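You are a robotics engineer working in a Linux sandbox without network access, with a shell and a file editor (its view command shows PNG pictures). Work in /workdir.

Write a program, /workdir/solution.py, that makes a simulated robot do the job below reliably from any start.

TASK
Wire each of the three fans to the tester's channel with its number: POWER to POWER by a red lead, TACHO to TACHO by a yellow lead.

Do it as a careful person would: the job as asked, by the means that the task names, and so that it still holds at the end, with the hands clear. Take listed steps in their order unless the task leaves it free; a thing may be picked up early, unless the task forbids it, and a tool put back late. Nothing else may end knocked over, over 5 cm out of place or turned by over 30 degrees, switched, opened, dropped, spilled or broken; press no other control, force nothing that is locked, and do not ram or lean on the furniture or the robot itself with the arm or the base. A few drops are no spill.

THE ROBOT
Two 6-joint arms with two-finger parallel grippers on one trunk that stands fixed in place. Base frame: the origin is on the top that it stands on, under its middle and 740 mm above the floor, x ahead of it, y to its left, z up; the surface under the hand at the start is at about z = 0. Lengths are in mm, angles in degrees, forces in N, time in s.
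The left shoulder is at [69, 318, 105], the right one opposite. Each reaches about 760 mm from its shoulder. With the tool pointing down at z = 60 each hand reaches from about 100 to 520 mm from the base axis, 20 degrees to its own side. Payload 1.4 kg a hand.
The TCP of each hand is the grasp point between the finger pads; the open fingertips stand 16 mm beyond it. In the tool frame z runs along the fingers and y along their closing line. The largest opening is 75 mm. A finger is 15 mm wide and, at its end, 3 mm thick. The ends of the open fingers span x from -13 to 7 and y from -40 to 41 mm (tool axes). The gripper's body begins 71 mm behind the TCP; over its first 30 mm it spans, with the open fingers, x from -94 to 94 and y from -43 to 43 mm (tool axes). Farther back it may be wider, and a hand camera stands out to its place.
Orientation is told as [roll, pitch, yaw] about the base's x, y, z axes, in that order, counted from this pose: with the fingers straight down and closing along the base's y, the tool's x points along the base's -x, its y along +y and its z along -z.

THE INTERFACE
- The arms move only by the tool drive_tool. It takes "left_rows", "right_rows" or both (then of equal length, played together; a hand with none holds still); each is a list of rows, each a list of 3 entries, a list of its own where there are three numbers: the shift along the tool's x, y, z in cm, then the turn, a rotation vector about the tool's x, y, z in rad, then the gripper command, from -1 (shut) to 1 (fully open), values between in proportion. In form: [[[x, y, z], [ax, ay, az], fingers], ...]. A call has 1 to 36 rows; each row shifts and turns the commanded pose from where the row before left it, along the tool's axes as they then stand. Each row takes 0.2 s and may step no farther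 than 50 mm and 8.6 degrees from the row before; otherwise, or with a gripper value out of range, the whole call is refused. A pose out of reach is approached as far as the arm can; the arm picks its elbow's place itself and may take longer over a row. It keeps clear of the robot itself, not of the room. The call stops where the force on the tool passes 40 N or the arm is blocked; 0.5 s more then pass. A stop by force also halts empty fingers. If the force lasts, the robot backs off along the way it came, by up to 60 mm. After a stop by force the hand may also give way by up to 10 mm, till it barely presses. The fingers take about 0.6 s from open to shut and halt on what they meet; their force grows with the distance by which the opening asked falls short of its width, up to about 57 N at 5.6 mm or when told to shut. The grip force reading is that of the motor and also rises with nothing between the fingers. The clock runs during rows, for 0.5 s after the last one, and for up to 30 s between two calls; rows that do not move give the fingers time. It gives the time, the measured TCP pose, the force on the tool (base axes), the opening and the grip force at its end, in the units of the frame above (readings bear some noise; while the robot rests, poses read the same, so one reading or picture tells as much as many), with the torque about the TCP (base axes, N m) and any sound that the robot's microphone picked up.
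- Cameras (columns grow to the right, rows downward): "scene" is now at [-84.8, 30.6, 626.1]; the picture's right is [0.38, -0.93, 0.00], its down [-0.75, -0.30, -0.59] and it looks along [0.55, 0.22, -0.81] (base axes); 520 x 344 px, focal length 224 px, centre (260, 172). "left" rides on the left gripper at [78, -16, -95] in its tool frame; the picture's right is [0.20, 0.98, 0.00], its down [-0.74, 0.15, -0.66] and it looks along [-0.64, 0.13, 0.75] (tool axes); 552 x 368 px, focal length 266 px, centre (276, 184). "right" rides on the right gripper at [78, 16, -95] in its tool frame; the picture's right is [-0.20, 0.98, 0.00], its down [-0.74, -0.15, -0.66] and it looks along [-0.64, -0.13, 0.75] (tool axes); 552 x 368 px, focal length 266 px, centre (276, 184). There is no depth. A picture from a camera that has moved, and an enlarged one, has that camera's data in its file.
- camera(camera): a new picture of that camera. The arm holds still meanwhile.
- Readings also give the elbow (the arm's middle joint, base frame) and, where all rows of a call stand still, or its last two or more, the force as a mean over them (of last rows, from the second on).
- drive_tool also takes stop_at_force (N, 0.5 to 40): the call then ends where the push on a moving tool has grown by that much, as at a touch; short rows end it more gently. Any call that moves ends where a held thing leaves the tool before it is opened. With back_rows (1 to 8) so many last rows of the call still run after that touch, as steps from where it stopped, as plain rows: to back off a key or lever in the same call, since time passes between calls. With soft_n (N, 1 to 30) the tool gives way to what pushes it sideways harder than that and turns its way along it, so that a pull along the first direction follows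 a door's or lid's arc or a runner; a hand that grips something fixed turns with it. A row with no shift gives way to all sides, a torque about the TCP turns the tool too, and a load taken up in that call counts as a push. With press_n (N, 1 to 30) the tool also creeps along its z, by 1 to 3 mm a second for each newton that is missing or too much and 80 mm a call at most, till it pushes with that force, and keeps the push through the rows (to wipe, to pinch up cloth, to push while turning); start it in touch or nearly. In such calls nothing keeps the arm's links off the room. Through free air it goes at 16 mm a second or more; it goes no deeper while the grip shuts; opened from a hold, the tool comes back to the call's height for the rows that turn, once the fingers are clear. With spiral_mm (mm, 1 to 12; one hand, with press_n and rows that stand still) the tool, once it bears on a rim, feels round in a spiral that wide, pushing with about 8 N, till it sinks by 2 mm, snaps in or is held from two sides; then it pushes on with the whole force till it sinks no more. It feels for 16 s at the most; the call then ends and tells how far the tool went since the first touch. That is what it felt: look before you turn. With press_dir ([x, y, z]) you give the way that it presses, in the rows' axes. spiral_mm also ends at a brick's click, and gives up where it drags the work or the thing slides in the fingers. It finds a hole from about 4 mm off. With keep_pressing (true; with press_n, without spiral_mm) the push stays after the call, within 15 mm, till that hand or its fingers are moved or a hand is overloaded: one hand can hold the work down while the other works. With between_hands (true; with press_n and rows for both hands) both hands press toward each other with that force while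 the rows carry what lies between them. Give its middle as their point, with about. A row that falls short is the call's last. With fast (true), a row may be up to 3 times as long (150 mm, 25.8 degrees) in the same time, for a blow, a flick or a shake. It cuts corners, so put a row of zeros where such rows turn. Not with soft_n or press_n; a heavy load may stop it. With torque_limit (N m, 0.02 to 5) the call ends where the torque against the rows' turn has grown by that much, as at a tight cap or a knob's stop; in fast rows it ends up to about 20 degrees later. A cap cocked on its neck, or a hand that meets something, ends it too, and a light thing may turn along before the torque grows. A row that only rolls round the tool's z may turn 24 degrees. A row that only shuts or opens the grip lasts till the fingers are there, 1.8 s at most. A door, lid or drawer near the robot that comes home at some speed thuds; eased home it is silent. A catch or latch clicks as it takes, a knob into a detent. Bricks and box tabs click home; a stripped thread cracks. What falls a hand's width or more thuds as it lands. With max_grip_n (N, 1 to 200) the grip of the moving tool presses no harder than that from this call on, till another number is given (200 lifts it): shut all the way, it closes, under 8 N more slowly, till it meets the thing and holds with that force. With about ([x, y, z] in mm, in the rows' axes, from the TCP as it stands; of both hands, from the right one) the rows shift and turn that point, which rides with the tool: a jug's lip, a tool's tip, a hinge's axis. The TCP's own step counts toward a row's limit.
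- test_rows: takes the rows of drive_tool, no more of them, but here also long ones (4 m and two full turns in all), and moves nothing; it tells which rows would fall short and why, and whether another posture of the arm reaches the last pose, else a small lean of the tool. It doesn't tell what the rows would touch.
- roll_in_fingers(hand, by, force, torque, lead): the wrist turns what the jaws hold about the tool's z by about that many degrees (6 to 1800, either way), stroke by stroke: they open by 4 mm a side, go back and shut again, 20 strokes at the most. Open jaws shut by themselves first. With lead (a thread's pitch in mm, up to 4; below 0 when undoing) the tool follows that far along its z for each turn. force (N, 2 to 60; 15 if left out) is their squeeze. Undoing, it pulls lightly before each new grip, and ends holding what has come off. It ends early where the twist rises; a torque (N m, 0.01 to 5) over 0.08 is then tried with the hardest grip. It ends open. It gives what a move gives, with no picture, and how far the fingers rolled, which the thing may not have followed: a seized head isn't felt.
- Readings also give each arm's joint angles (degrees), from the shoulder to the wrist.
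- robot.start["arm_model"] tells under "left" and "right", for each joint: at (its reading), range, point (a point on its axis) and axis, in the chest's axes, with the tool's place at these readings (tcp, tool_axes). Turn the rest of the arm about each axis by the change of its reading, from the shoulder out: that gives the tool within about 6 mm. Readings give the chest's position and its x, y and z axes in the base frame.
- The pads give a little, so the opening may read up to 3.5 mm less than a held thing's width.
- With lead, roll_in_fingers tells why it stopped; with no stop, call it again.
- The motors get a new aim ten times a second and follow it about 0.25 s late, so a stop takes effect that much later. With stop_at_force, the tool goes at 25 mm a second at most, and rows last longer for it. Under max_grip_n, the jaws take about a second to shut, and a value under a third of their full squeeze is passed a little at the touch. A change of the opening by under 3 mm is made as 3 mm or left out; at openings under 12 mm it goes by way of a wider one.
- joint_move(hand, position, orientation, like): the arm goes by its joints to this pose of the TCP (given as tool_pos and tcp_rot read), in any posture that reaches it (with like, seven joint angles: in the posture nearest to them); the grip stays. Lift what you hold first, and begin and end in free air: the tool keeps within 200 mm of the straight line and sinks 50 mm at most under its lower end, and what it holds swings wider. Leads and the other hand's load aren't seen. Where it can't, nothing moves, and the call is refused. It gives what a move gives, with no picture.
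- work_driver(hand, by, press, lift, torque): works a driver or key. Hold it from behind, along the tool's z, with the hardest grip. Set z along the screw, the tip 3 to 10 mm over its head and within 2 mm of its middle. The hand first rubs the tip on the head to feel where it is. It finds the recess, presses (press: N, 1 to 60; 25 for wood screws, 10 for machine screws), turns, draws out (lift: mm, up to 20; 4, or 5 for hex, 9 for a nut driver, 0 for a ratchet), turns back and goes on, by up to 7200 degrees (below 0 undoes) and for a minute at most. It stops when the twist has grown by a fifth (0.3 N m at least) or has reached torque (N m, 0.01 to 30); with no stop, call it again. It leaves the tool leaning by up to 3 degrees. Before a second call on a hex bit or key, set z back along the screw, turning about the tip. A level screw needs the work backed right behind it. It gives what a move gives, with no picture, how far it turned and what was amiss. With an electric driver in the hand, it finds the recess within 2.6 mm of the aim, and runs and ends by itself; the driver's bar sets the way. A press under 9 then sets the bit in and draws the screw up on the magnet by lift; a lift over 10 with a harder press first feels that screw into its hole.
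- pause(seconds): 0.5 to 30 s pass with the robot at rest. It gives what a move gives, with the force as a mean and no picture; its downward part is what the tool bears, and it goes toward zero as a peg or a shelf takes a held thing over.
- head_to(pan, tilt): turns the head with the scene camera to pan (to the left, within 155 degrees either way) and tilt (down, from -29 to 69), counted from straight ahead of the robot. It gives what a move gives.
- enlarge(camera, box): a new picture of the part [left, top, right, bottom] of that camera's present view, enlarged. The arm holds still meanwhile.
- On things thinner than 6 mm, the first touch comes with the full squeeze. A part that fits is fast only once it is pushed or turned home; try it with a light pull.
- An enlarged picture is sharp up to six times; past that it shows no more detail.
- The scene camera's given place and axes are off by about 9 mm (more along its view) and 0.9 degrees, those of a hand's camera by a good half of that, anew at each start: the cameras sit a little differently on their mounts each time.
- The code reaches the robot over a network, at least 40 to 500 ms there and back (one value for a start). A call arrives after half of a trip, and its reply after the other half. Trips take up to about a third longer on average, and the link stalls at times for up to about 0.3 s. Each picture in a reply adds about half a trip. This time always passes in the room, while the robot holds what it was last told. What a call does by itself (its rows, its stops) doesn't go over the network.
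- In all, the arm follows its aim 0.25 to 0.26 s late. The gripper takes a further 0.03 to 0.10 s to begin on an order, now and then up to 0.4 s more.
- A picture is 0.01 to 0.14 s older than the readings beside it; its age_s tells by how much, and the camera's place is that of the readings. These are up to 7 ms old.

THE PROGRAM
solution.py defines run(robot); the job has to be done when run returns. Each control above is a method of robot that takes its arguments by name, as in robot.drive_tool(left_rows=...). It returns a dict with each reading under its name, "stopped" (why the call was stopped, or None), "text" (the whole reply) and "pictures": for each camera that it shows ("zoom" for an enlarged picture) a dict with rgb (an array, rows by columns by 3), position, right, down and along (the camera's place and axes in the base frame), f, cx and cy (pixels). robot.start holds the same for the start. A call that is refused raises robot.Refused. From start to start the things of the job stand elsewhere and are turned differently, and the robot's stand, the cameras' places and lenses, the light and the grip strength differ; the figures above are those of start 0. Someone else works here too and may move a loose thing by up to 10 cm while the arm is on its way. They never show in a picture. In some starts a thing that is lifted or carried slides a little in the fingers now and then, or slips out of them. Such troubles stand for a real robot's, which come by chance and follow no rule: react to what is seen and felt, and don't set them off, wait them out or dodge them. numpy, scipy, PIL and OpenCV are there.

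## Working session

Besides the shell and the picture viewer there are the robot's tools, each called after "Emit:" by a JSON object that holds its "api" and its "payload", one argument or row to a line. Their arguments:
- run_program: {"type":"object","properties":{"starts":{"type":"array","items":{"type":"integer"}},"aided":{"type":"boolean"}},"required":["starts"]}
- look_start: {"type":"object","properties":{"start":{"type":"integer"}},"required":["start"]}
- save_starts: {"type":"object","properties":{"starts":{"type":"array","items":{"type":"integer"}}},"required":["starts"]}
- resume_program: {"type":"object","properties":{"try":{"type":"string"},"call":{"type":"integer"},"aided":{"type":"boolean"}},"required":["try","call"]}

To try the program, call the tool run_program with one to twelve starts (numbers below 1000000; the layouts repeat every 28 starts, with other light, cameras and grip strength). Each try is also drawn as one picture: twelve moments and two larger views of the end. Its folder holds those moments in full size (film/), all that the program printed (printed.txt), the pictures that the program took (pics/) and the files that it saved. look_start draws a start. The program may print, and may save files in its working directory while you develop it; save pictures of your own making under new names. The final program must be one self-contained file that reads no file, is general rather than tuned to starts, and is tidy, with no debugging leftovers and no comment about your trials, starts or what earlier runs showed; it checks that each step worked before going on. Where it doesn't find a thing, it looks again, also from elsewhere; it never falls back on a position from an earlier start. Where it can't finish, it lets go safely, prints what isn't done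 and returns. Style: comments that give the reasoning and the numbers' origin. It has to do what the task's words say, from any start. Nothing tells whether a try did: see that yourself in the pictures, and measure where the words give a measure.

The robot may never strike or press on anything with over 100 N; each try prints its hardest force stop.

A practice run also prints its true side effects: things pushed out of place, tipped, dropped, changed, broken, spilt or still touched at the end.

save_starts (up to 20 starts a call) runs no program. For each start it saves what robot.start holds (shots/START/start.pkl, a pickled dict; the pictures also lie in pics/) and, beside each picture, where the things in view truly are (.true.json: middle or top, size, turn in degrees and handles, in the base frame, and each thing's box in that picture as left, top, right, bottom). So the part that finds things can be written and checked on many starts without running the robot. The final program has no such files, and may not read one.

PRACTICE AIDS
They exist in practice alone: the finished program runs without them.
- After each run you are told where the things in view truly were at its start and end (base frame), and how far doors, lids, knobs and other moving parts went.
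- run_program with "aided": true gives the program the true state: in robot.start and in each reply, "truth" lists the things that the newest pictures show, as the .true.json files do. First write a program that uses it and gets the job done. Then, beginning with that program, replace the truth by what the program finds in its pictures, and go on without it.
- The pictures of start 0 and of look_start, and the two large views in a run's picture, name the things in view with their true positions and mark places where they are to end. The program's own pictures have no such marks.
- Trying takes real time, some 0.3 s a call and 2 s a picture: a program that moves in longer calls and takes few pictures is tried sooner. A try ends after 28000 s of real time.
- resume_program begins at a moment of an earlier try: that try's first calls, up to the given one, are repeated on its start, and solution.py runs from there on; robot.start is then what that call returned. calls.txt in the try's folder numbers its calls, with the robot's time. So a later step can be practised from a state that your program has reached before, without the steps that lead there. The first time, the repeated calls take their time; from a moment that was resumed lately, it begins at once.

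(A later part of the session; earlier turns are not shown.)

View /workdir/view/td0.png

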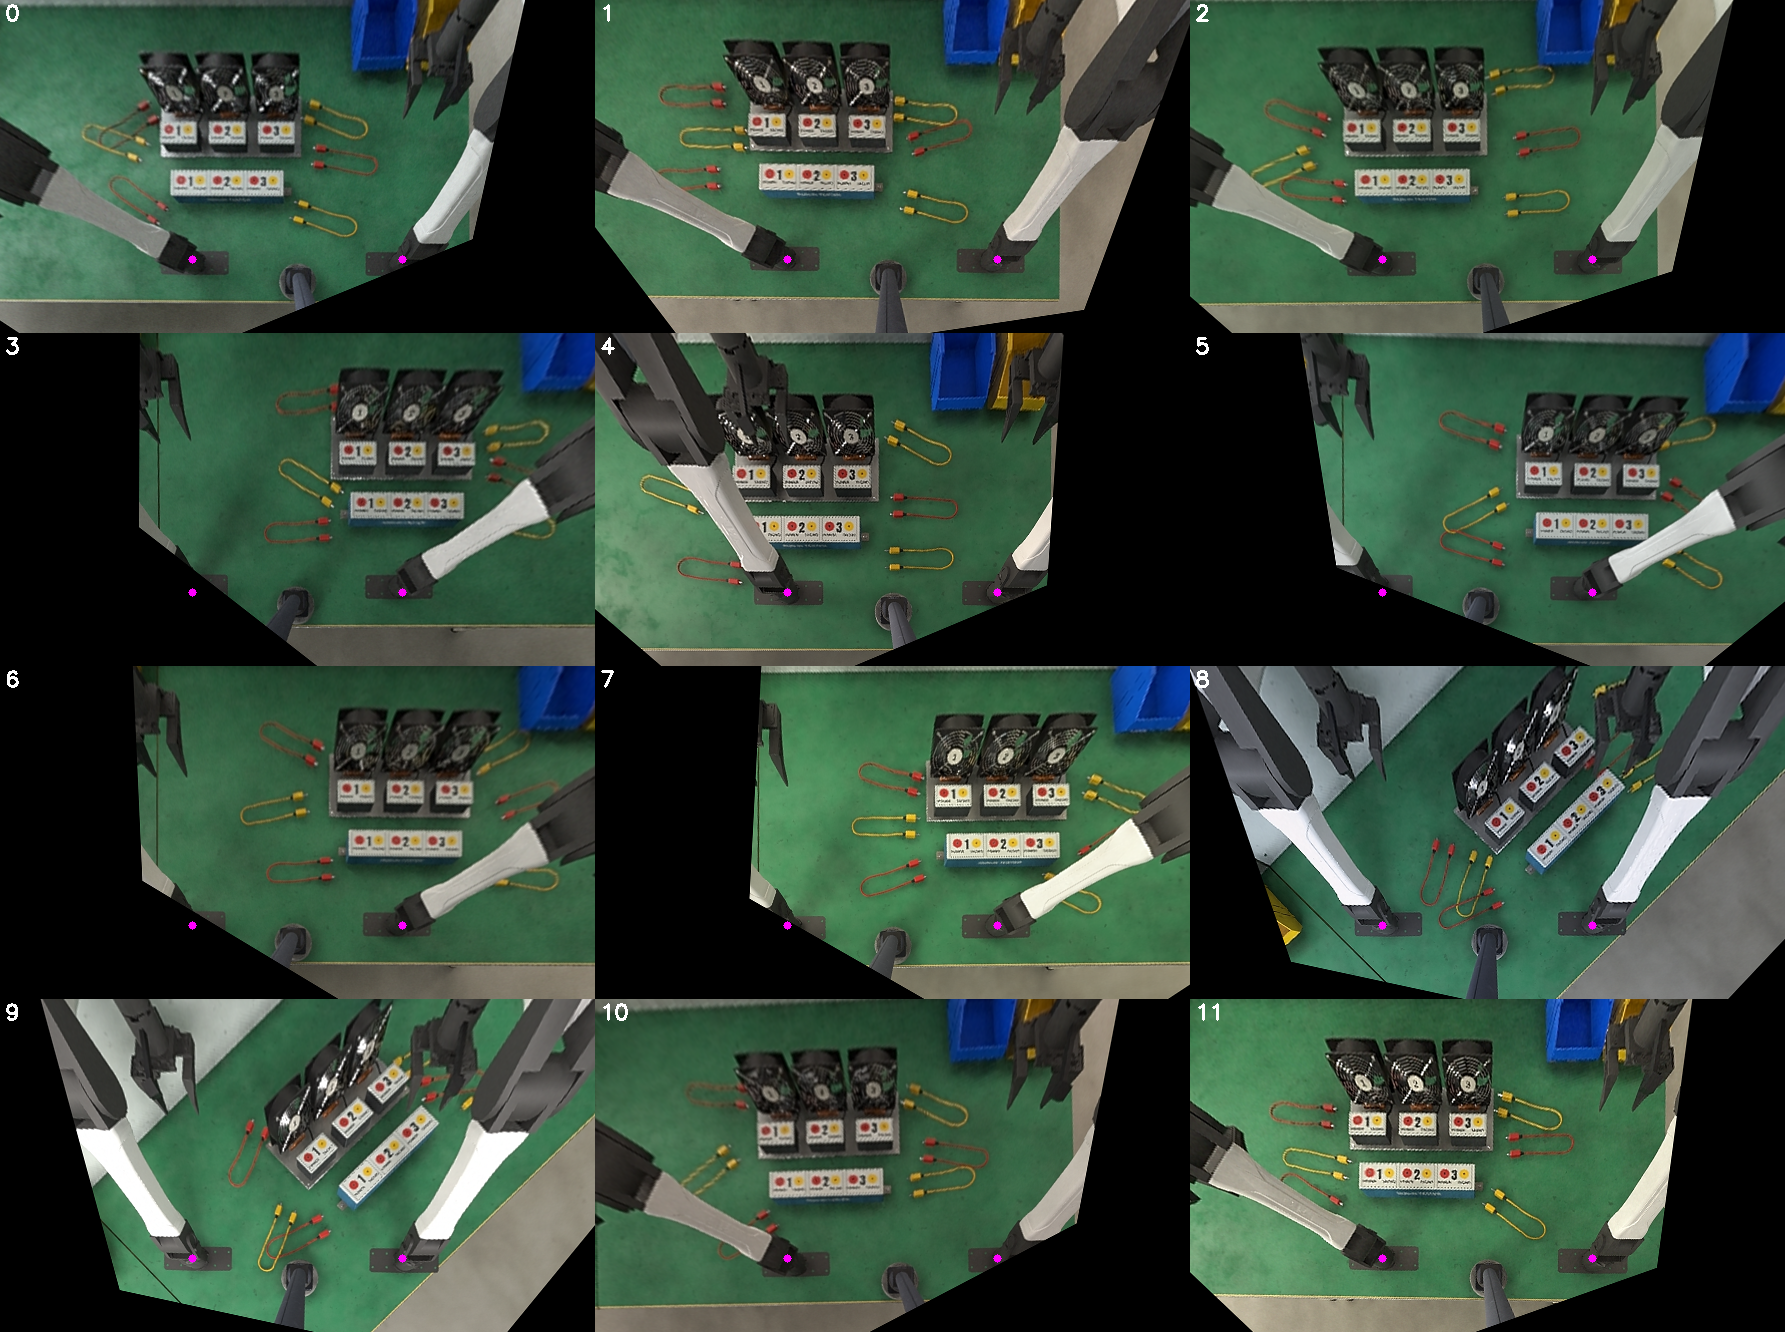

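View /workdir/view/td12.png

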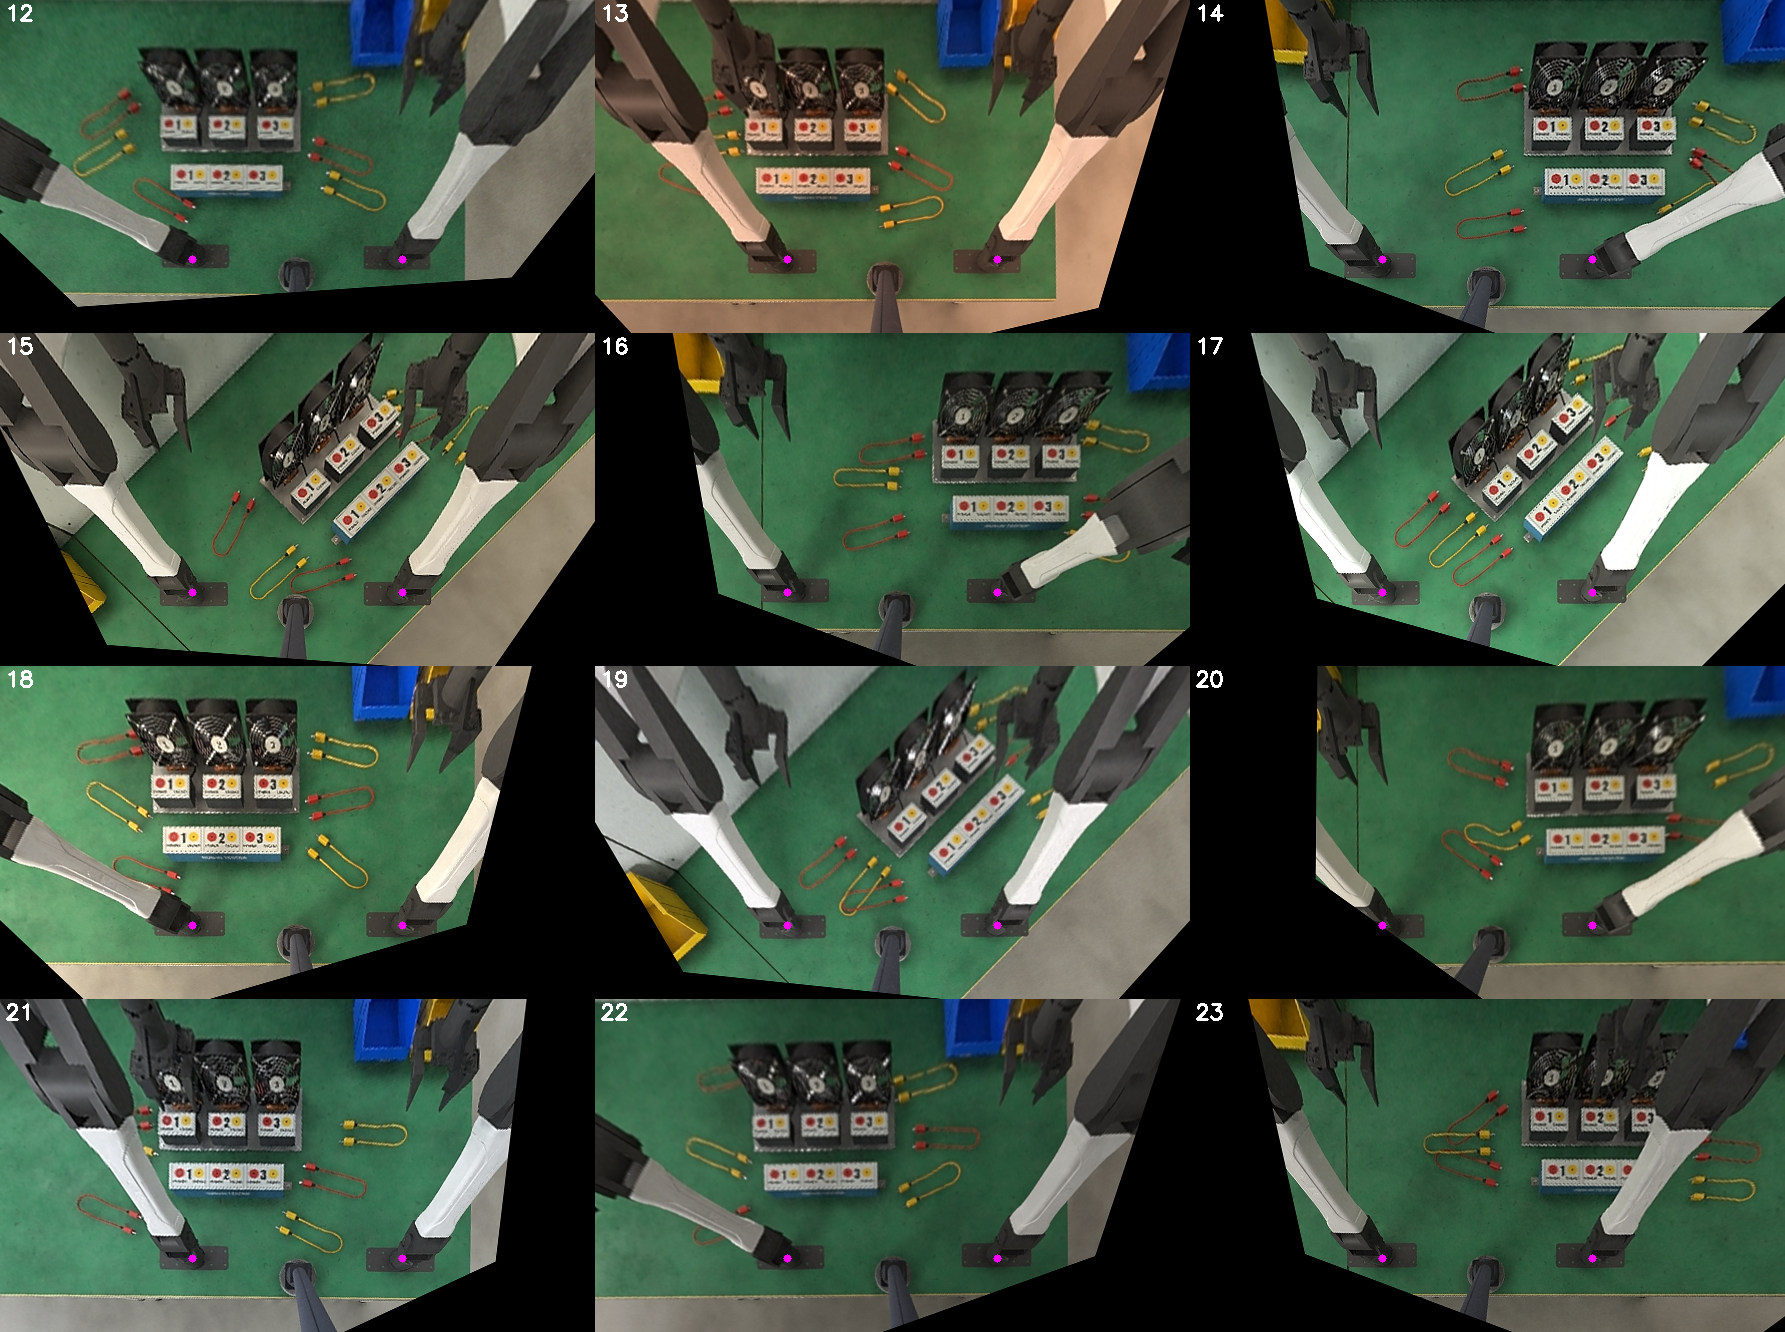

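```bash
cd /workdir; cat > solution.py <<'E'
import numpy as np, pickle, time
from scipy.spatial.transform import Rotation as Rot
R0=np.diag([-1.,1,-1])
def pose(r,h):
    return np.array(r[h+'_tool_pos'],float), Rot.from_euler('xyz',r[h+'_tcp_rot'],degrees=True).as_matrix()@R0
def rows_to(p,R,p1,R1,g,step=30,ang=7):
    rv=Rot.from_matrix(R.T@R1).as_rotvec()
    n=int(max(1,np.ceil(np.linalg.norm(p1-p)/step),np.ceil(np.degrees(np.linalg.norm(rv))/ang)))
    out=[]
    for i in range(n):
        Ri=R@Rot.from_rotvec(rv*i/n).as_matrix()
        out.append([list(Ri.T@(p1-p)/n/10),list(rv/n),g])
    return out
def run(robot):
    r=robot.start
    def show(r,h):
        print(r['clock'],r[h+'_tool_pos'],r[h+'_tcp_rot'],r[h+'_wrist_force'],r[h+'_joint angles'],r['stopped'],list(r.get('pictures',{})))
    def go(r,h,p1,R1,g=1):
        p,R=pose(r,h)
        r=robot.drive_tool(**{h+'_rows':rows_to(p,R,np.array(p1,float),R1,g)})
        print('to',p1); show(r,h)
        return r
    z=robot.enlarge(camera='scene',box=[195,95,345,220]); print(z['text']); print({k:v for k,v in z['pictures']['zoom'].items() if k!='rgb'}, z['pictures']['zoom']['rgb'].shape)
    robot.enlarge(camera='scene',box=[280,205,366,262])
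    robot.enlarge(camera='scene',box=[400,90,520,210])
    r=go(r,'right',[300,-200,150],R0); print(r['text'])
    for i in range(3):
        r=robot.drive_tool(right_rows=[[[0,0,0],[0,0,0],1]]); show(r,'right')
    r=go(r,'right',[230,-40,70],R0)
    robot.camera(camera='right')
    robot.enlarge(camera='right',box=[176,30,476,230])
    robot.camera(camera='scene')
    r=go(r,'right',[380,-70,50],R0)
    robot.camera(camera='right')
    robot.enlarge(camera='right',box=[176,84,376,218])
    r=go(r,'right',[330,50,130],R0)
    robot.camera(camera='right')
    robot.enlarge(camera='right',box=[276,30,552,214])
    robot.enlarge(camera='scene',box=[220,60,400,220])
    print(robot.test_rows(right_rows=[[[0,0,-5],[0,0.7,0],1]])['text'])
E
```

```text
(no output)
```

Emit:
{"api": "run_program", "payload": {
  "starts": [0]
}}

```text
start 0: the program ran to its end; ended at 13 s after 19 calls; force stops 0; side effects: none; picture: runs/004_start0/film.png
truly, at the start (base frame, mm): red test lead middle [261.0, 489.0, 3.0]; red plug middle [183.0, 420.0, 7.0], turned -115.0 degrees; red plug middle [223.0, 393.0, 7.0], turned -114.0 degrees; red test lead middle [355.0, -164.0, 3.0]; red plug middle [345.0, -62.0, 7.0], turned -94.0 degrees; red plug middle [393.0, -68.0, 7.0], turned -81.0 degrees; red test lead middle [441.0, 520.0, 4.0]; red plug middle [475.0, 422.0, 7.0], turned -154.0 degrees; red plug middle [517.0, 450.0, 7.0], turned -96.0 degrees; yellow test lead middle [178.0, -107.0, 3.0]; yellow plug middle [184.0, -2.0, 7.0], turned -105.0 degrees; yellow plug middle [230.0, -16.0, 7.0], turned -113.0 degrees; yellow test lead middle [424.0, 562.0, 4.0]; yellow plug middle [364.0, 476.0, 7.0], turned -108.0 degrees; yellow plug middle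 [412.0, 455.0, 7.0], turned -38.0 degrees; yellow test lead middle [468.0, -138.0, 3.0]
truly, at the end (base frame, mm): red test lead middle [261.0, 489.0, 3.0]; red plug middle [183.0, 420.0, 7.0], turned -115.0 degrees; red plug middle [223.0, 393.0, 7.0], turned -114.0 degrees; red test lead middle [355.0, -164.0, 3.0]; red plug middle [345.0, -62.0, 7.0], turned -94.0 degrees; red plug middle [393.0, -68.0, 7.0], turned -81.0 degrees; red test lead middle [441.0, 520.0, 4.0]; red plug middle [475.0, 422.0, 7.0], turned -154.0 degrees; red plug middle [517.0, 450.0, 7.0], turned -96.0 degrees; yellow test lead middle [178.0, -107.0, 3.0]; yellow plug middle [184.0, -2.0, 7.0], turned -105.0 degrees; yellow plug middle [230.0, -16.0, 7.0], turned -113.0 degrees; yellow test lead middle [424.0, 562.0, 4.0]; yellow plug middle [364.0, 476.0, 7.0], turned -108.0 degrees; yellow plug middle [412.0, 455.0, 7.0], turned -38.0 degrees; yellow test lead middle [468.0, -138.0, 3.0]
2.75 times; it has an f, cx and cy of its own
{'position': array([-84.8,  30.6, 626.1]), 'right': array([ 0.3764, -0.9264,  0.    ]), 'down': array([-0.7459, -0.3031, -0.5932]), 'along': array([ 0.5495,  0.2233, -0.8051]), 'f': 616.5, 'cx': 232.5, 'cy': 211.9, 'age_s': 0.046} (344, 520, 3)
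to [300, -200, 150]
2.5 [301.8, -198.8, 148.2] [0.1, -0.1, 0.1] [6.1, 0.6, 2.0] [19.5, 6.8, 0.0, 92.0, 81.0, 89.9, 19.4] None []
clock: 2.5
left_tool_pos: [190.5, 630.7, 108.4]
left_tcp_rot: [1.2, -0.6, 0.2]
left_wrist_force: [-0.2, -0.6, 0.2]
left_ft_torque: [0.02, -0.03, 0.0]
left_width: 74.9
left_grip_force: 0.1
left_joint angles: [-62.2, 21.3, 0.0, 82.9, 74.5, 90.0, -62.0]
left_elbow: [114.0, 403.0, 350.9]
right_tool_pos: [301.8, -198.8, 148.2]
right_tcp_rot: [0.1, -0.1, 0.1]
right_wrist_force: [6.1, 0.6, 2.0]
right_ft_torque: [0.03, 0.08, 0.06]
right_width: 74.9
right_grip_force: 0.1
right_joint angles: [19.5, 6.8, 0.0, 92.0, 81.0, 89.9, 19.4]
right_elbow: [107.9, -283.0, 367.0]
right joints allow a turn about the tool's z of: [100.0, -140.0]
chest position: [-0.1, 0.0, 105.0]
chest axes: [[1.0, 0.0, 0.0], [0.0, 1.0, 0.0], [0.0, 0.0, 1.0]]
head pan, tilt: [22.1, 53.6]
3.4 [301.3, -198.7, 148.2] [0.1, 0.1, 0.2] [1.7, -0.2, 1.1] [19.5, 6.9, 0.0, 92.0, 81.1, 89.8, 19.3] None []
4.3 [301.4, -198.8, 148.2] [0.1, 0.1, 0.2] [1.8, 0.0, 0.4] [19.5, 6.9, 0.0, 92.0, 81.1, 89.8, 19.3] None []
5.2 [301.4, -198.8, 148.2] [0.1, 0.1, 0.2] [2.1, -0.3, -0.3] [19.5, 6.9, 0.0, 92.0, 81.1, 89.8, 19.3] None []
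to [230, -40, 70]
7.3 [228.1, -41.8, 72.1] [0.0, 0.2, -0.4] [-1.1, -2.6, 0.1] [50.5, 14.7, 0.0, 100.1, 65.4, 89.8, 50.8] None []
to [380, -70, 50]
10.1 [381.5, -66.4, 51.5] [0.3, -0.4, 0.0] [-7.7, -5.5, -1.4] [32.6, 37.5, 0.0, 71.4, 70.7, 90.0, 32.5] None []
to [330, 50, 130]
12.2 [352.9, 17.2, 103.1] [1.8, -1.9, 0.2] [-4.0, -4.6, -2.6] [43.3, 44.6, 0.0, 47.5, 85.4, 89.9, 43.1] None []
right hand would fall short: row 1 (row 1: joint 4 at its end (1 is at the shoulder); short by 50.0 mm and 40.0 degrees; no clear posture reaches the last pose from here)
```

```bash
cd /workdir; ls runs/004_start0 runs/004_start0/*/; cat runs/004_start0/calls.txt | cut -c1-200; python3 -c "
from PIL import Image
import glob
fs=sorted(glob.glob('runs/004_start0/pics/*.png'))[3:]
print(fs)
W=Image.new('RGB',(552*3,368*4))
for i,f in enumerate(fs): W.paste(Image.open(f),((i%3)*552,(i//3)*368))
W.save('view/a.png')
"
```

```text
runs/004_start0:
calls.txt
film
film.png
pics
printed.txt
solution.py

runs/004_start0/film/:
00_0s.png
01_0s.png
02_5s.png
03_5s.png
04_5s.png
05_8s.png
06_8s.png
07_13s.png
08_13s.png
09_13s.png
10_13s.png
11_13s.png

runs/004_start0/pics/:
000_left.json
000_left.png
000_right.json
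000_right.png
000_scene.json
000_scene.png
001_zoom.json
001_zoom.png
002_zoom.json
002_zoom.png
003_zoom.json
003_zoom.png
010_right.json
010_right.png
011_zoom.json
011_zoom.png
012_scene.json
012_scene.png
014_right.json
014_right.png
015_zoom.json
015_zoom.png
017_right.json
017_right.png
018_zoom.json
018_zoom.png
019_zoom.json
019_zoom.png
1 0.1 s enlarge
2 0.4 s enlarge
3 0.7 s enlarge
4 2.5 s drive_tool
5 3.4 s drive_tool
6 4.3 s drive_tool
7 5.2 s drive_tool
8 7.3 s drive_tool
9 7.5 s camera
10 7.8 s enlarge
11 8.1 s camera
12 10.1 s drive_tool
13 10.3 s camera
14 10.6 s enlarge
15 12.2 s drive_tool
16 12.4 s camera
17 12.7 s enlarge
18 13.0 s enlarge
19 13.3 s test_rows
['runs/004_start0/pics/001_zoom.png', 'runs/004_start0/pics/002_zoom.png', 'runs/004_start0/pics/003_zoom.png', 'runs/004_start0/pics/010_right.png', 'runs/004_start0/pics/011_zoom.png', 'runs/004_start0/pics/012_scene.png', 'runs/004_start0/pics/014_right.png', 'runs/004_start0/pics/015_zoom.png', 'runs/004_start0/pics/017_right.png', 'runs/004_start0/pics/018_zoom.png', 'runs/004_start0/pics/019_zoom.png']
```

View /workdir/view/a.png

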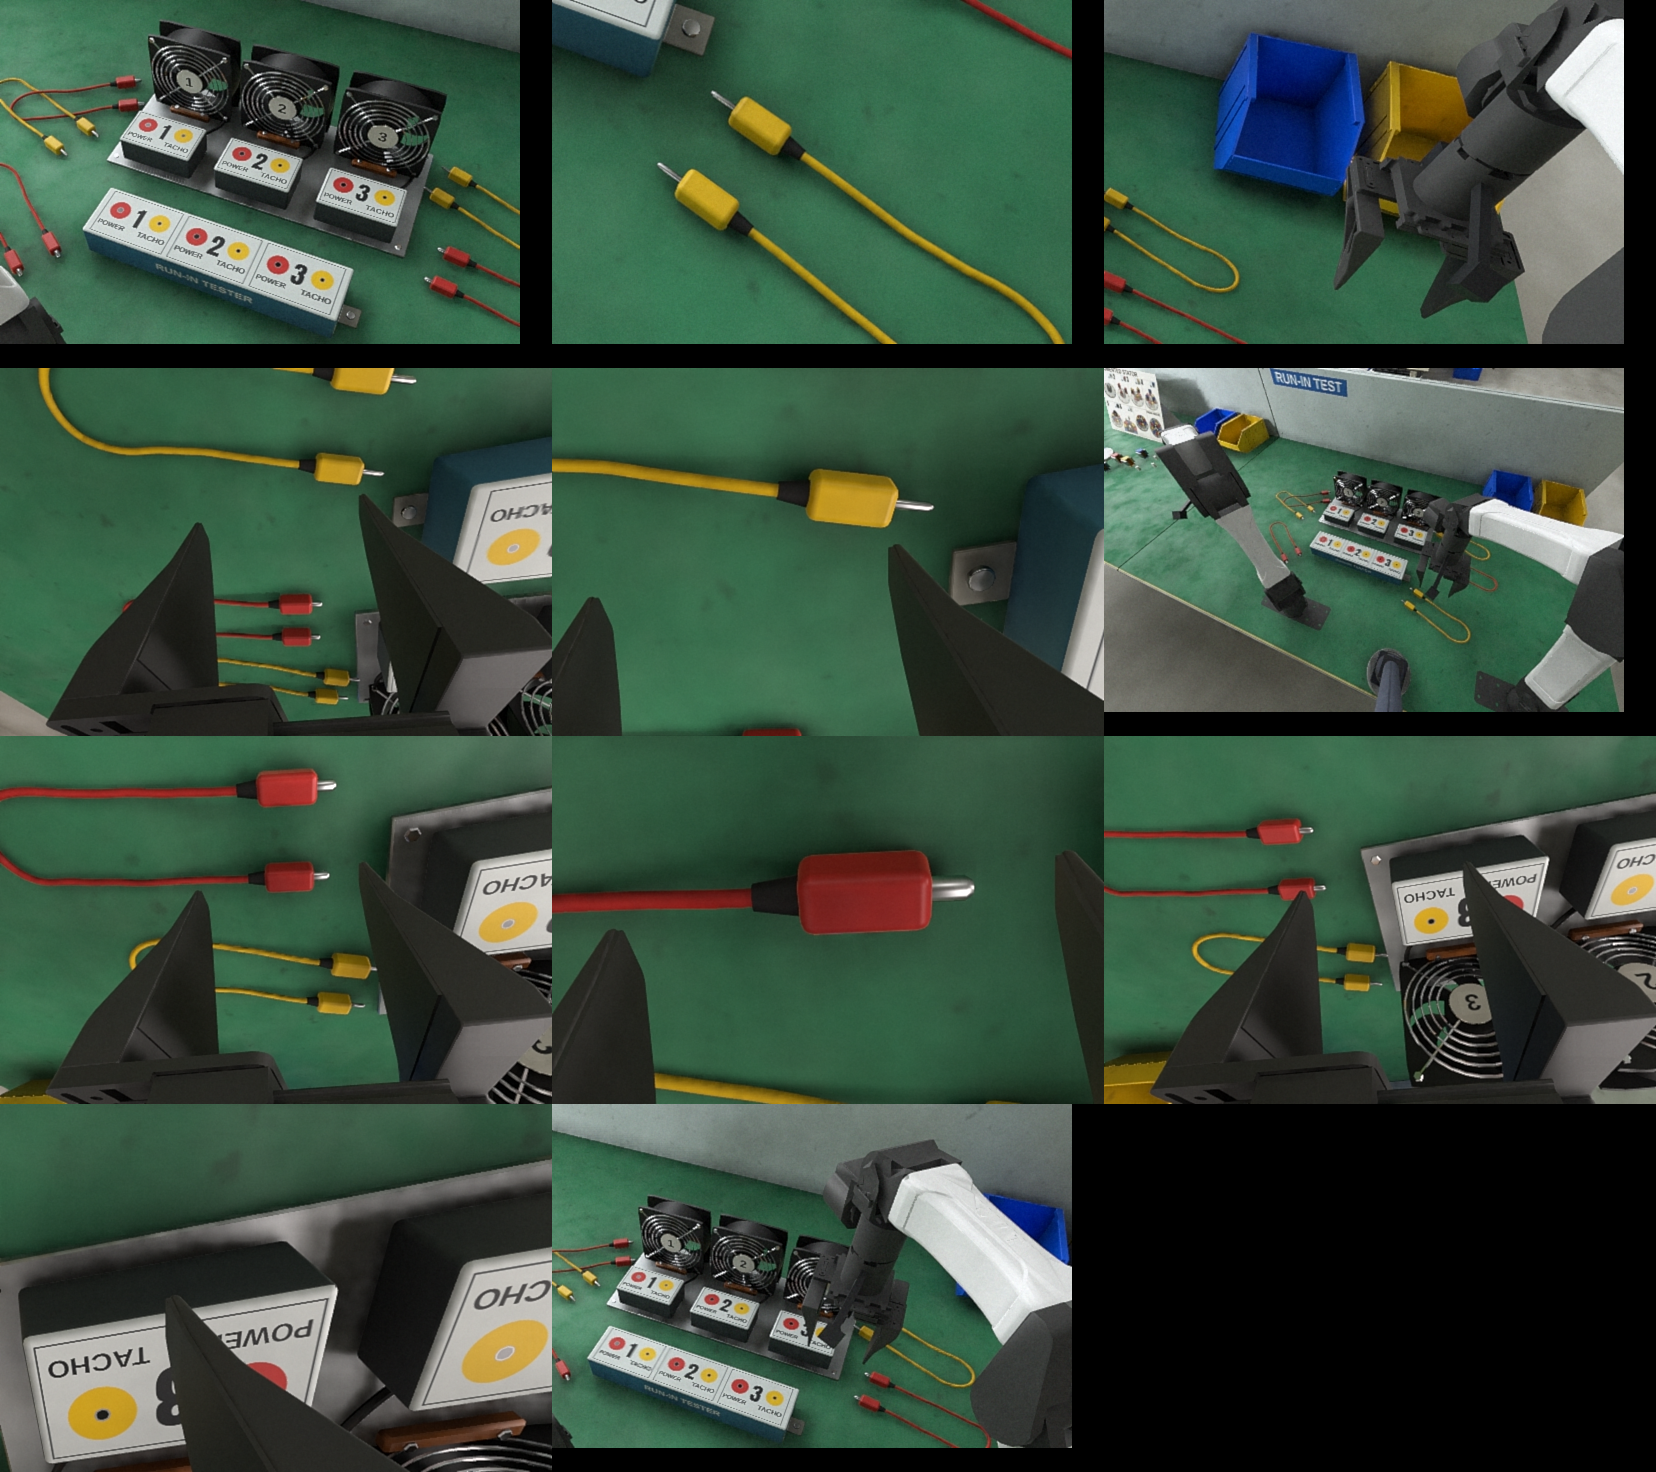

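```bash
mkdir -p /workdir/dev; cd /workdir; cat > dev/kin.py <<'E'
import numpy as np, pickle, time, cv2
from scipy.spatial.transform import Rotation as Rot
DOWN=np.diag([-1.,1,-1])
BASE={'left':np.array([60.,300,105]),'right':np.array([60.,-300,105])}
def unit(v): 
    v=np.asarray(v,float); return v/np.linalg.norm(v)
def rot(axis,deg): return Rot.from_rotvec(unit(axis)*np.radians(deg)).as_matrix()
X,Y,Z=np.eye(3)
def pose(r,h):
    return np.array(r[h+'_tool_pos'],float), Rot.from_euler('xyz',r[h+'_tcp_rot'],degrees=True).as_matrix()@DOWN
def fk(h,q):
    A=rot(Z,q[0]); 
    d=lambda a: A@np.array([np.sin(np.radians(a)),0,np.cos(np.radians(a))])
    s=q[1]+q[2]+q[3]
    W=BASE[h]+20*A[:,0]+264*d(q[1])+252.2*d(q[1]+q[2]-13.76)+74*d(s)
    R=A@rot(Y,s)@rot(X,q[4])@rot(Z,q[5])
    return W+R@[44,0,166.3],R
def ik(h,p,R):
    W=p-R@[44,0,166.3]-BASE[h]
    a=np.degrees(np.arctan2(W[1],W[0]))
    M=rot(Z,-a)@R
    s,q5,q6=Rot.from_matrix(M).as_euler('YXZ',degrees=True)
    s=(s+45)%360-45
    r=np.hypot(W[0],W[1])-20-74*np.sin(np.radians(s)); z=W[2]-74*np.cos(np.radians(s))
    L=np.hypot(r,z); c=(L*L-264**2-252.2**2)/(2*264*252.2)
    if abs(c)>1: return None
    e=np.arccos(c)
    q2=np.degrees(np.arctan2(r,z)-np.arctan2(252.2*np.sin(e),264+252.2*np.cos(e)))
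    q3=np.degrees(e)+13.76
    return np.array([a,q2,q3,s-q2-q3,q5,q6])
def margin(q):
    if q is None: return -99
    return min(np.min(q-[-140,-88,20,-88,-88,-118]),np.min([140,118,175,88,88,118]-q))
def tool(yaw,tilt=0):
    "yaw about z; tilt>0: camera goes low, fingers point away from the camera side"
    return rot(Z,yaw)@rot(Y,-tilt)@DOWN
def rows_along(poses,g):
    out=[]
    for (p,R),(p1,R1) in zip(poses[:-1],poses[1:]):
        out.append([[float(x) for x in R.T@(p1-p)/10],[float(x) for x in Rot.from_matrix(R.T@R1).as_rotvec()],g])
    return out
def line(p,R,p1,R1,step=30,ang=7):
    rv=Rot.from_matrix(R.T@R1).as_rotvec()
    n=int(max(1,np.ceil(np.linalg.norm(p1-p)/step),np.ceil(np.degrees(np.linalg.norm(rv))/ang)))
    return [(p+(p1-p)*i/n,R@Rot.from_rotvec(rv*i/n).as_matrix()) for i in range(n+1)]
def jline(h,p,R,p1,R1):
    q0,q1=ik(h,p,R),ik(h,p1,R1)
    for n in range(1,200):
        P=[fk(h,q0+(q1-q0)*i/n) for i in range(n+1)]
        if all(np.linalg.norm(a[0]-b[0])<35 and Rot.from_matrix(a[1].T@b[1]).magnitude()<0.13 for a,b in zip(P[:-1],P[1:])): return P
class Bot:
    def __init__(s,robot):
        s.robot=robot; s.r=robot.start; s.g={'left':1,'right':1}; s.log=[]
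    def show(s,h,tag=''):
        r=s.r; print(tag,r['clock'],r[h+'_tool_pos'],r[h+'_tcp_rot'],'F',r[h+'_wrist_force'],'w',r[h+'_width'],r[h+'_grip_force'],r[h+'_joint angles'],r['stopped'] or '', [l for l in r['text'].split('\n') if 'sound' in l or 'hear' in l] or '')
    def pose(s,h): return pose(s.r,h)
    def drive(s,h,rows,**kw):
        for i in range(0,len(rows),36):
            s.r=s.robot.drive_tool(**{h+'_rows':rows[i:i+36]},**kw)
            if s.r['stopped']: break
        return s.r
    def go(s,h,p1,R1,joint=False,step=30,**kw):
        p1=np.array(p1,float); p,R=s.pose(h)
        P=jline(h,p,R,p1,R1) if joint else line(p,R,p1,R1,step)
        s.drive(h,rows_along(P,s.g[h]),**kw)
        p,R=s.pose(h)
        s.show(h,f'go {p1.round(1)} err {(p-p1).round(1)} {np.degrees(Rot.from_matrix(R@R1.T).as_rotvec()).round(1)} m{margin(ik(h,p1,R1)):.0f}')
    def step(s,h,d,n=1,**kw):
        p,R=s.pose(h)
        s.drive(h,[[list(R.T@np.array(d,float)/10/n),[0,0,0],s.g[h]]]*n,**kw); s.show(h,f'step {d}')
    def grip(s,h,g,**kw):
        s.g[h]=g; s.drive(h,[[[0,0,0],[0,0,0],g]],**kw); s.show(h,f'grip {g}')
    def pic(s,cam,box=None,tag=''):
        o=s.robot.camera(camera=cam) if box is None else s.robot.enlarge(camera=cam,box=[int(b) for b in box])
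        p=dict(list(o['pictures'].values())[0]); p['cam']=cam; p['tag']=tag; p['truth']=o.get('truth')
        p['r']={k:v for k,v in s.r.items() if k not in('pictures','text','arm_model')}
        s.log.append(p); return p
    def save(s): pickle.dump(s.log,open('log.pkl','wb'))
E
cat > dev/t_kin.py <<'E'
from kin import *
for i in (0,3,8):
    d=pickle.load(open(f'../shots/{i}/start.pkl','rb'))
    for h in ('left','right'):
        p,R=pose(d,h); q=ik(h,p,R); print(q.round(1),d[h+'_joint angles'],(fk(h,q)[0]-p).round(3))
E
cd dev; python3 t_kin.py
cat > e2.py <<'E'
def run(robot):
    b=Bot(robot); h='left'
    b.pic('scene',[195,95,345,220])
    b.go(h,[250,350,200],tool(0,20),joint=True); b.pic(h)
    for p,yaw,t in [([330,330,140],0,10),([340,200,140],-15,10),([340,80,140],-30,10),([400,200,190],0,20),([330,200,130],40,10),([330,200,130],-70,10),([385,330,130],0,25),([385,200,130],0,25),([385,80,130],-30,25),([300,200,90],0,20)]:
        b.go(h,p,tool(yaw,t)); b.pic(h)
    b.pic(h,[138,30,414,214])
    for d in ([1,0,0],)*5+([-1,0,0],)*5+([0,1,0],)*5+([0,-1,0],)*5+([0,0,1],)*4+([0,0,-1],)*4:
        b.step(h,d)
    b.pic(h)
    # look at the right hand from its side
    b.go(h,[300,200,220],tool(0,20))
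    b.go('right',[330,-150,120],tool(0,0))
    b.go(h,[330,100,200],tool(-90,40),joint=True); b.pic(h)
    b.grip('right',-0.6); b.pic(h)
    b.go('right',[330,-150,120],tool(80,0)); b.pic(h)
    b.grip(h,-0.6); b.pic(h)
    b.pic('scene')
    b.save()
E
cat kin.py e2.py > ../solution.py
```

```text
[62.2 21.3 82.8 74.5 -0.  62. ] [-62.2, 21.3, 0.0, 82.9, 74.5, 90.0, -62.0] [0. 0. 0.]
[ 0.4 26.6 73.9 81.1 -0.3  0.4] [0.4, 26.5, 0.0, 73.9, 81.0, 89.7, 0.4] [-0. -0.  0.]
[-0.4 25.5 78.4 77.2  0.5 -0.3] [0.4, 25.5, 0.0, 78.3, 77.2, 89.5, 0.3] [ 0. -0.  0.]
[-62.2  21.2  80.6  77.    0.5 -62.1] [-62.2, 21.2, 0.0, 80.7, 77.0, 90.5, -62.0] [-0.  0. -0.]
[-0.4 25.6 76.6 79.   0.4 -0.4] [0.4, 25.6, 0.0, 76.5, 79.1, 89.6, 0.4] [-0.  0.  0.]
[ 0.3 26.5 73.7 81.5 -0.2  1.1] [0.4, 26.5, 0.0, 73.7, 81.4, 89.8, 1.2] [-0.  0.  0.]
```

Emit:
{"api": "run_program", "payload": {
  "starts": [0],
  "aided": true
}}

```text
start 0: the program ran to its end; ended at 67 s after 64 calls; force stops 0; side effects: none; picture: runs/005_start0/film.png
truly, at the start (base frame, mm): red test lead middle [261.0, 489.0, 3.0]; red plug middle [183.0, 420.0, 7.0], turned -115.0 degrees; red plug middle [223.0, 393.0, 7.0], turned -114.0 degrees; red test lead middle [355.0, -164.0, 3.0]; red plug middle [345.0, -62.0, 7.0], turned -94.0 degrees; red plug middle [393.0, -68.0, 7.0], turned -81.0 degrees; red test lead middle [441.0, 520.0, 4.0]; red plug middle [475.0, 422.0, 7.0], turned -154.0 degrees; red plug middle [517.0, 450.0, 7.0], turned -96.0 degrees; yellow test lead middle [178.0, -107.0, 3.0]; yellow plug middle [184.0, -2.0, 7.0], turned -105.0 degrees; yellow plug middle [230.0, -16.0, 7.0], turned -113.0 degrees; yellow test lead middle [424.0, 562.0, 4.0]; yellow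 plug middle [364.0, 476.0, 7.0], turned -108.0 degrees; yellow plug middle [412.0, 455.0, 7.0], turned -38.0 degrees; yellow test lead middle [468.0, -138.0, 3.0]
truly, at the end (base frame, mm): red plug middle [183.0, 420.0, 7.0], turned -115.0 degrees; red plug middle [223.0, 393.0, 7.0], turned -114.0 degrees; red test lead middle [355.0, -164.0, 3.0]; red plug middle [345.0, -62.0, 7.0], turned -94.0 degrees; red plug middle [393.0, -68.0, 7.0], turned -81.0 degrees; red test lead middle [441.0, 520.0, 4.0]; red plug middle [475.0, 422.0, 7.0], turned -154.0 degrees; red plug middle [517.0, 450.0, 7.0], turned -96.0 degrees; yellow test lead middle [178.0, -107.0, 3.0]; yellow plug middle [184.0, -2.0, 7.0], turned -105.0 degrees; yellow plug middle [230.0, -16.0, 7.0], turned -113.0 degrees; yellow test lead middle [424.0, 562.0, 4.0]; yellow plug middle [364.0, 476.0, 7.0], turned -108.0 degrees; yellow plug middle [412.0, 455.0, 7.0], turned -38.0 degrees; yellow test lead middle [468.0, -138.0, 3.0]; yellow plug middle [477.0, -33.0, 7.0], turned 72.0 degrees
 -1, 0] 43.5 [301.2, 200.8, 89.7] [-0.1, -19.8, -0.3] F [1.7, 0.1, 1.4] w 74.9 0.2 [23.6, -10.1, 0.0, 121.6, 50.2, 97.6, 22.1]  
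step [0, -1, 0] 44.3 [301.2, 200.4, 89.7] [-0.1, -19.8, -0.3] F [0.9, 0.9, -1.3] w 74.9 0.1 [23.7, -10.1, 0.0, 121.5, 50.2, 97.6, 22.1]  
step [0, -1, 0] 45.2 [300.6, 198.4, 89.4] [-0.2, -19.8, -0.3] F [-0.2, 0.2, -0.3] w 74.9 0.1 [24.0, -10.1, 0.0, 121.5, 50.2, 97.7, 22.5]  
step [0, 0, 1] 46.1 [300.6, 198.9, 89.7] [-0.2, -19.8, -0.2] F [-0.9, 1.1, -2.5] w 74.9 0.3 [23.9, -10.1, 0.0, 121.4, 50.3, 97.6, 22.4]  
step [0, 0, 1] 47.0 [300.5, 198.7, 89.7] [-0.2, -19.8, -0.3] F [-0.3, -0.3, -1.0] w 74.9 0.1 [24.0, -10.1, 0.0, 121.5, 50.3, 97.7, 22.4]  
step [0, 0, 1] 47.9 [300.1, 198.9, 90.6] [-0.1, -19.6, -0.3] F [-0.4, 0.4, -0.7] w 74.9 0.1 [24.0, -10.1, 0.0, 121.3, 50.7, 97.7, 22.5]  
step [0, 0, 1] 48.8 [299.6, 198.9, 91.6] [-0.1, -19.6, -0.3] F [0.0, 0.4, -3.9] w 74.9 0.0 [24.1, -10.1, 0.0, 121.1, 51.0, 97.7, 22.5]  
step [0, 0, -1] 49.7 [299.7, 198.9, 91.6] [-0.1, -19.5, -0.3] F [0.3, 0.0, -0.9] w 74.9 0.1 [24.1, -10.1, 0.0, 121.0, 51.0, 97.7, 22.5]  
step [0, 0, -1] 50.6 [299.7, 198.8, 91.6] [-0.1, -19.5, -0.3] F [1.0, 0.5, 0.2] w 74.9 0.0 [24.1, -10.1, 0.0, 121.0, 51.0, 97.7, 22.5]  
step [0, 0, -1] 51.5 [299.6, 198.9, 91.1] [-0.1, -19.6, -0.3] F [0.6, -0.2, 0.6] w 74.9 0.0 [24.1, -10.1, 0.0, 121.1, 50.9, 97.7, 22.5]  
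step [0, 0, -1] 52.4 [299.6, 198.9, 90.5] [-0.1, -19.5, -0.3] F [0.6, -1.0, 2.2] w 74.9 0.1 [24.1, -10.1, 0.0, 121.2, 50.8, 97.7, 22.6]  
go [300. 200. 220.] err [-0.6 -0.3 -1.7] [-0.2 -0.3  0. ] m8 54.4 [299.4, 199.7, 218.3] [-0.2, -20.3, 0.1] F [-4.0, 2.4, -6.3] w 74.9 0.0 [24.1, -7.4, 0.0, 89.6, 79.1, 97.9, 22.8]  
go [ 330. -150.  120.] err [-0.3 -0.4 -1.1] [-0.1  0.7  0. ] m11 56.3 [329.7, -150.4, 118.9] [-0.1, 0.7, 0.0] F [0.9, -1.9, -1.0] w 74.9 0.1 [25.4, 17.3, 0.0, 86.2, 77.3, 89.8, 25.4]  
go [330. 100. 200.] err [0.3 1.8 1.7] [ 0.3 -0.1  0.5] m18 59.6 [330.3, 101.8, 201.7] [0.1, -39.7, -89.6] F [1.9, 1.3, 2.8] w 74.9 0.0 [25.0, 1.5, 0.0, 88.9, 69.8, 54.8, -58.1]  
grip -0.6 61.2 [329.7, -150.9, 118.9] [-0.2, 0.4, -0.1] F [0.3, 0.1, 1.4] w 15.4 0.1 [25.4, 16.9, 0.0, 86.5, 77.0, 90.0, 25.5]  
go [ 330. -150.  120.] err [ 0.8  0.1 -0.1] [ 0.   0.  -0.4] m12 64.6 [330.8, -149.9, 119.9] [0.0, 0.0, 79.6] F [2.0, 1.4, 0.7] w 15.4 0.1 [34.8, 14.7, 0.0, 89.1, 76.2, 90.1, -44.8]  
grip -0.6 66.2 [330.5, 101.4, 200.9] [0.0, -39.6, -89.5] F [0.1, -0.2, -0.3] w 14.6 0.3 [25.1, 1.7, 0.0, 88.9, 69.8, 54.8, -58.2]
```

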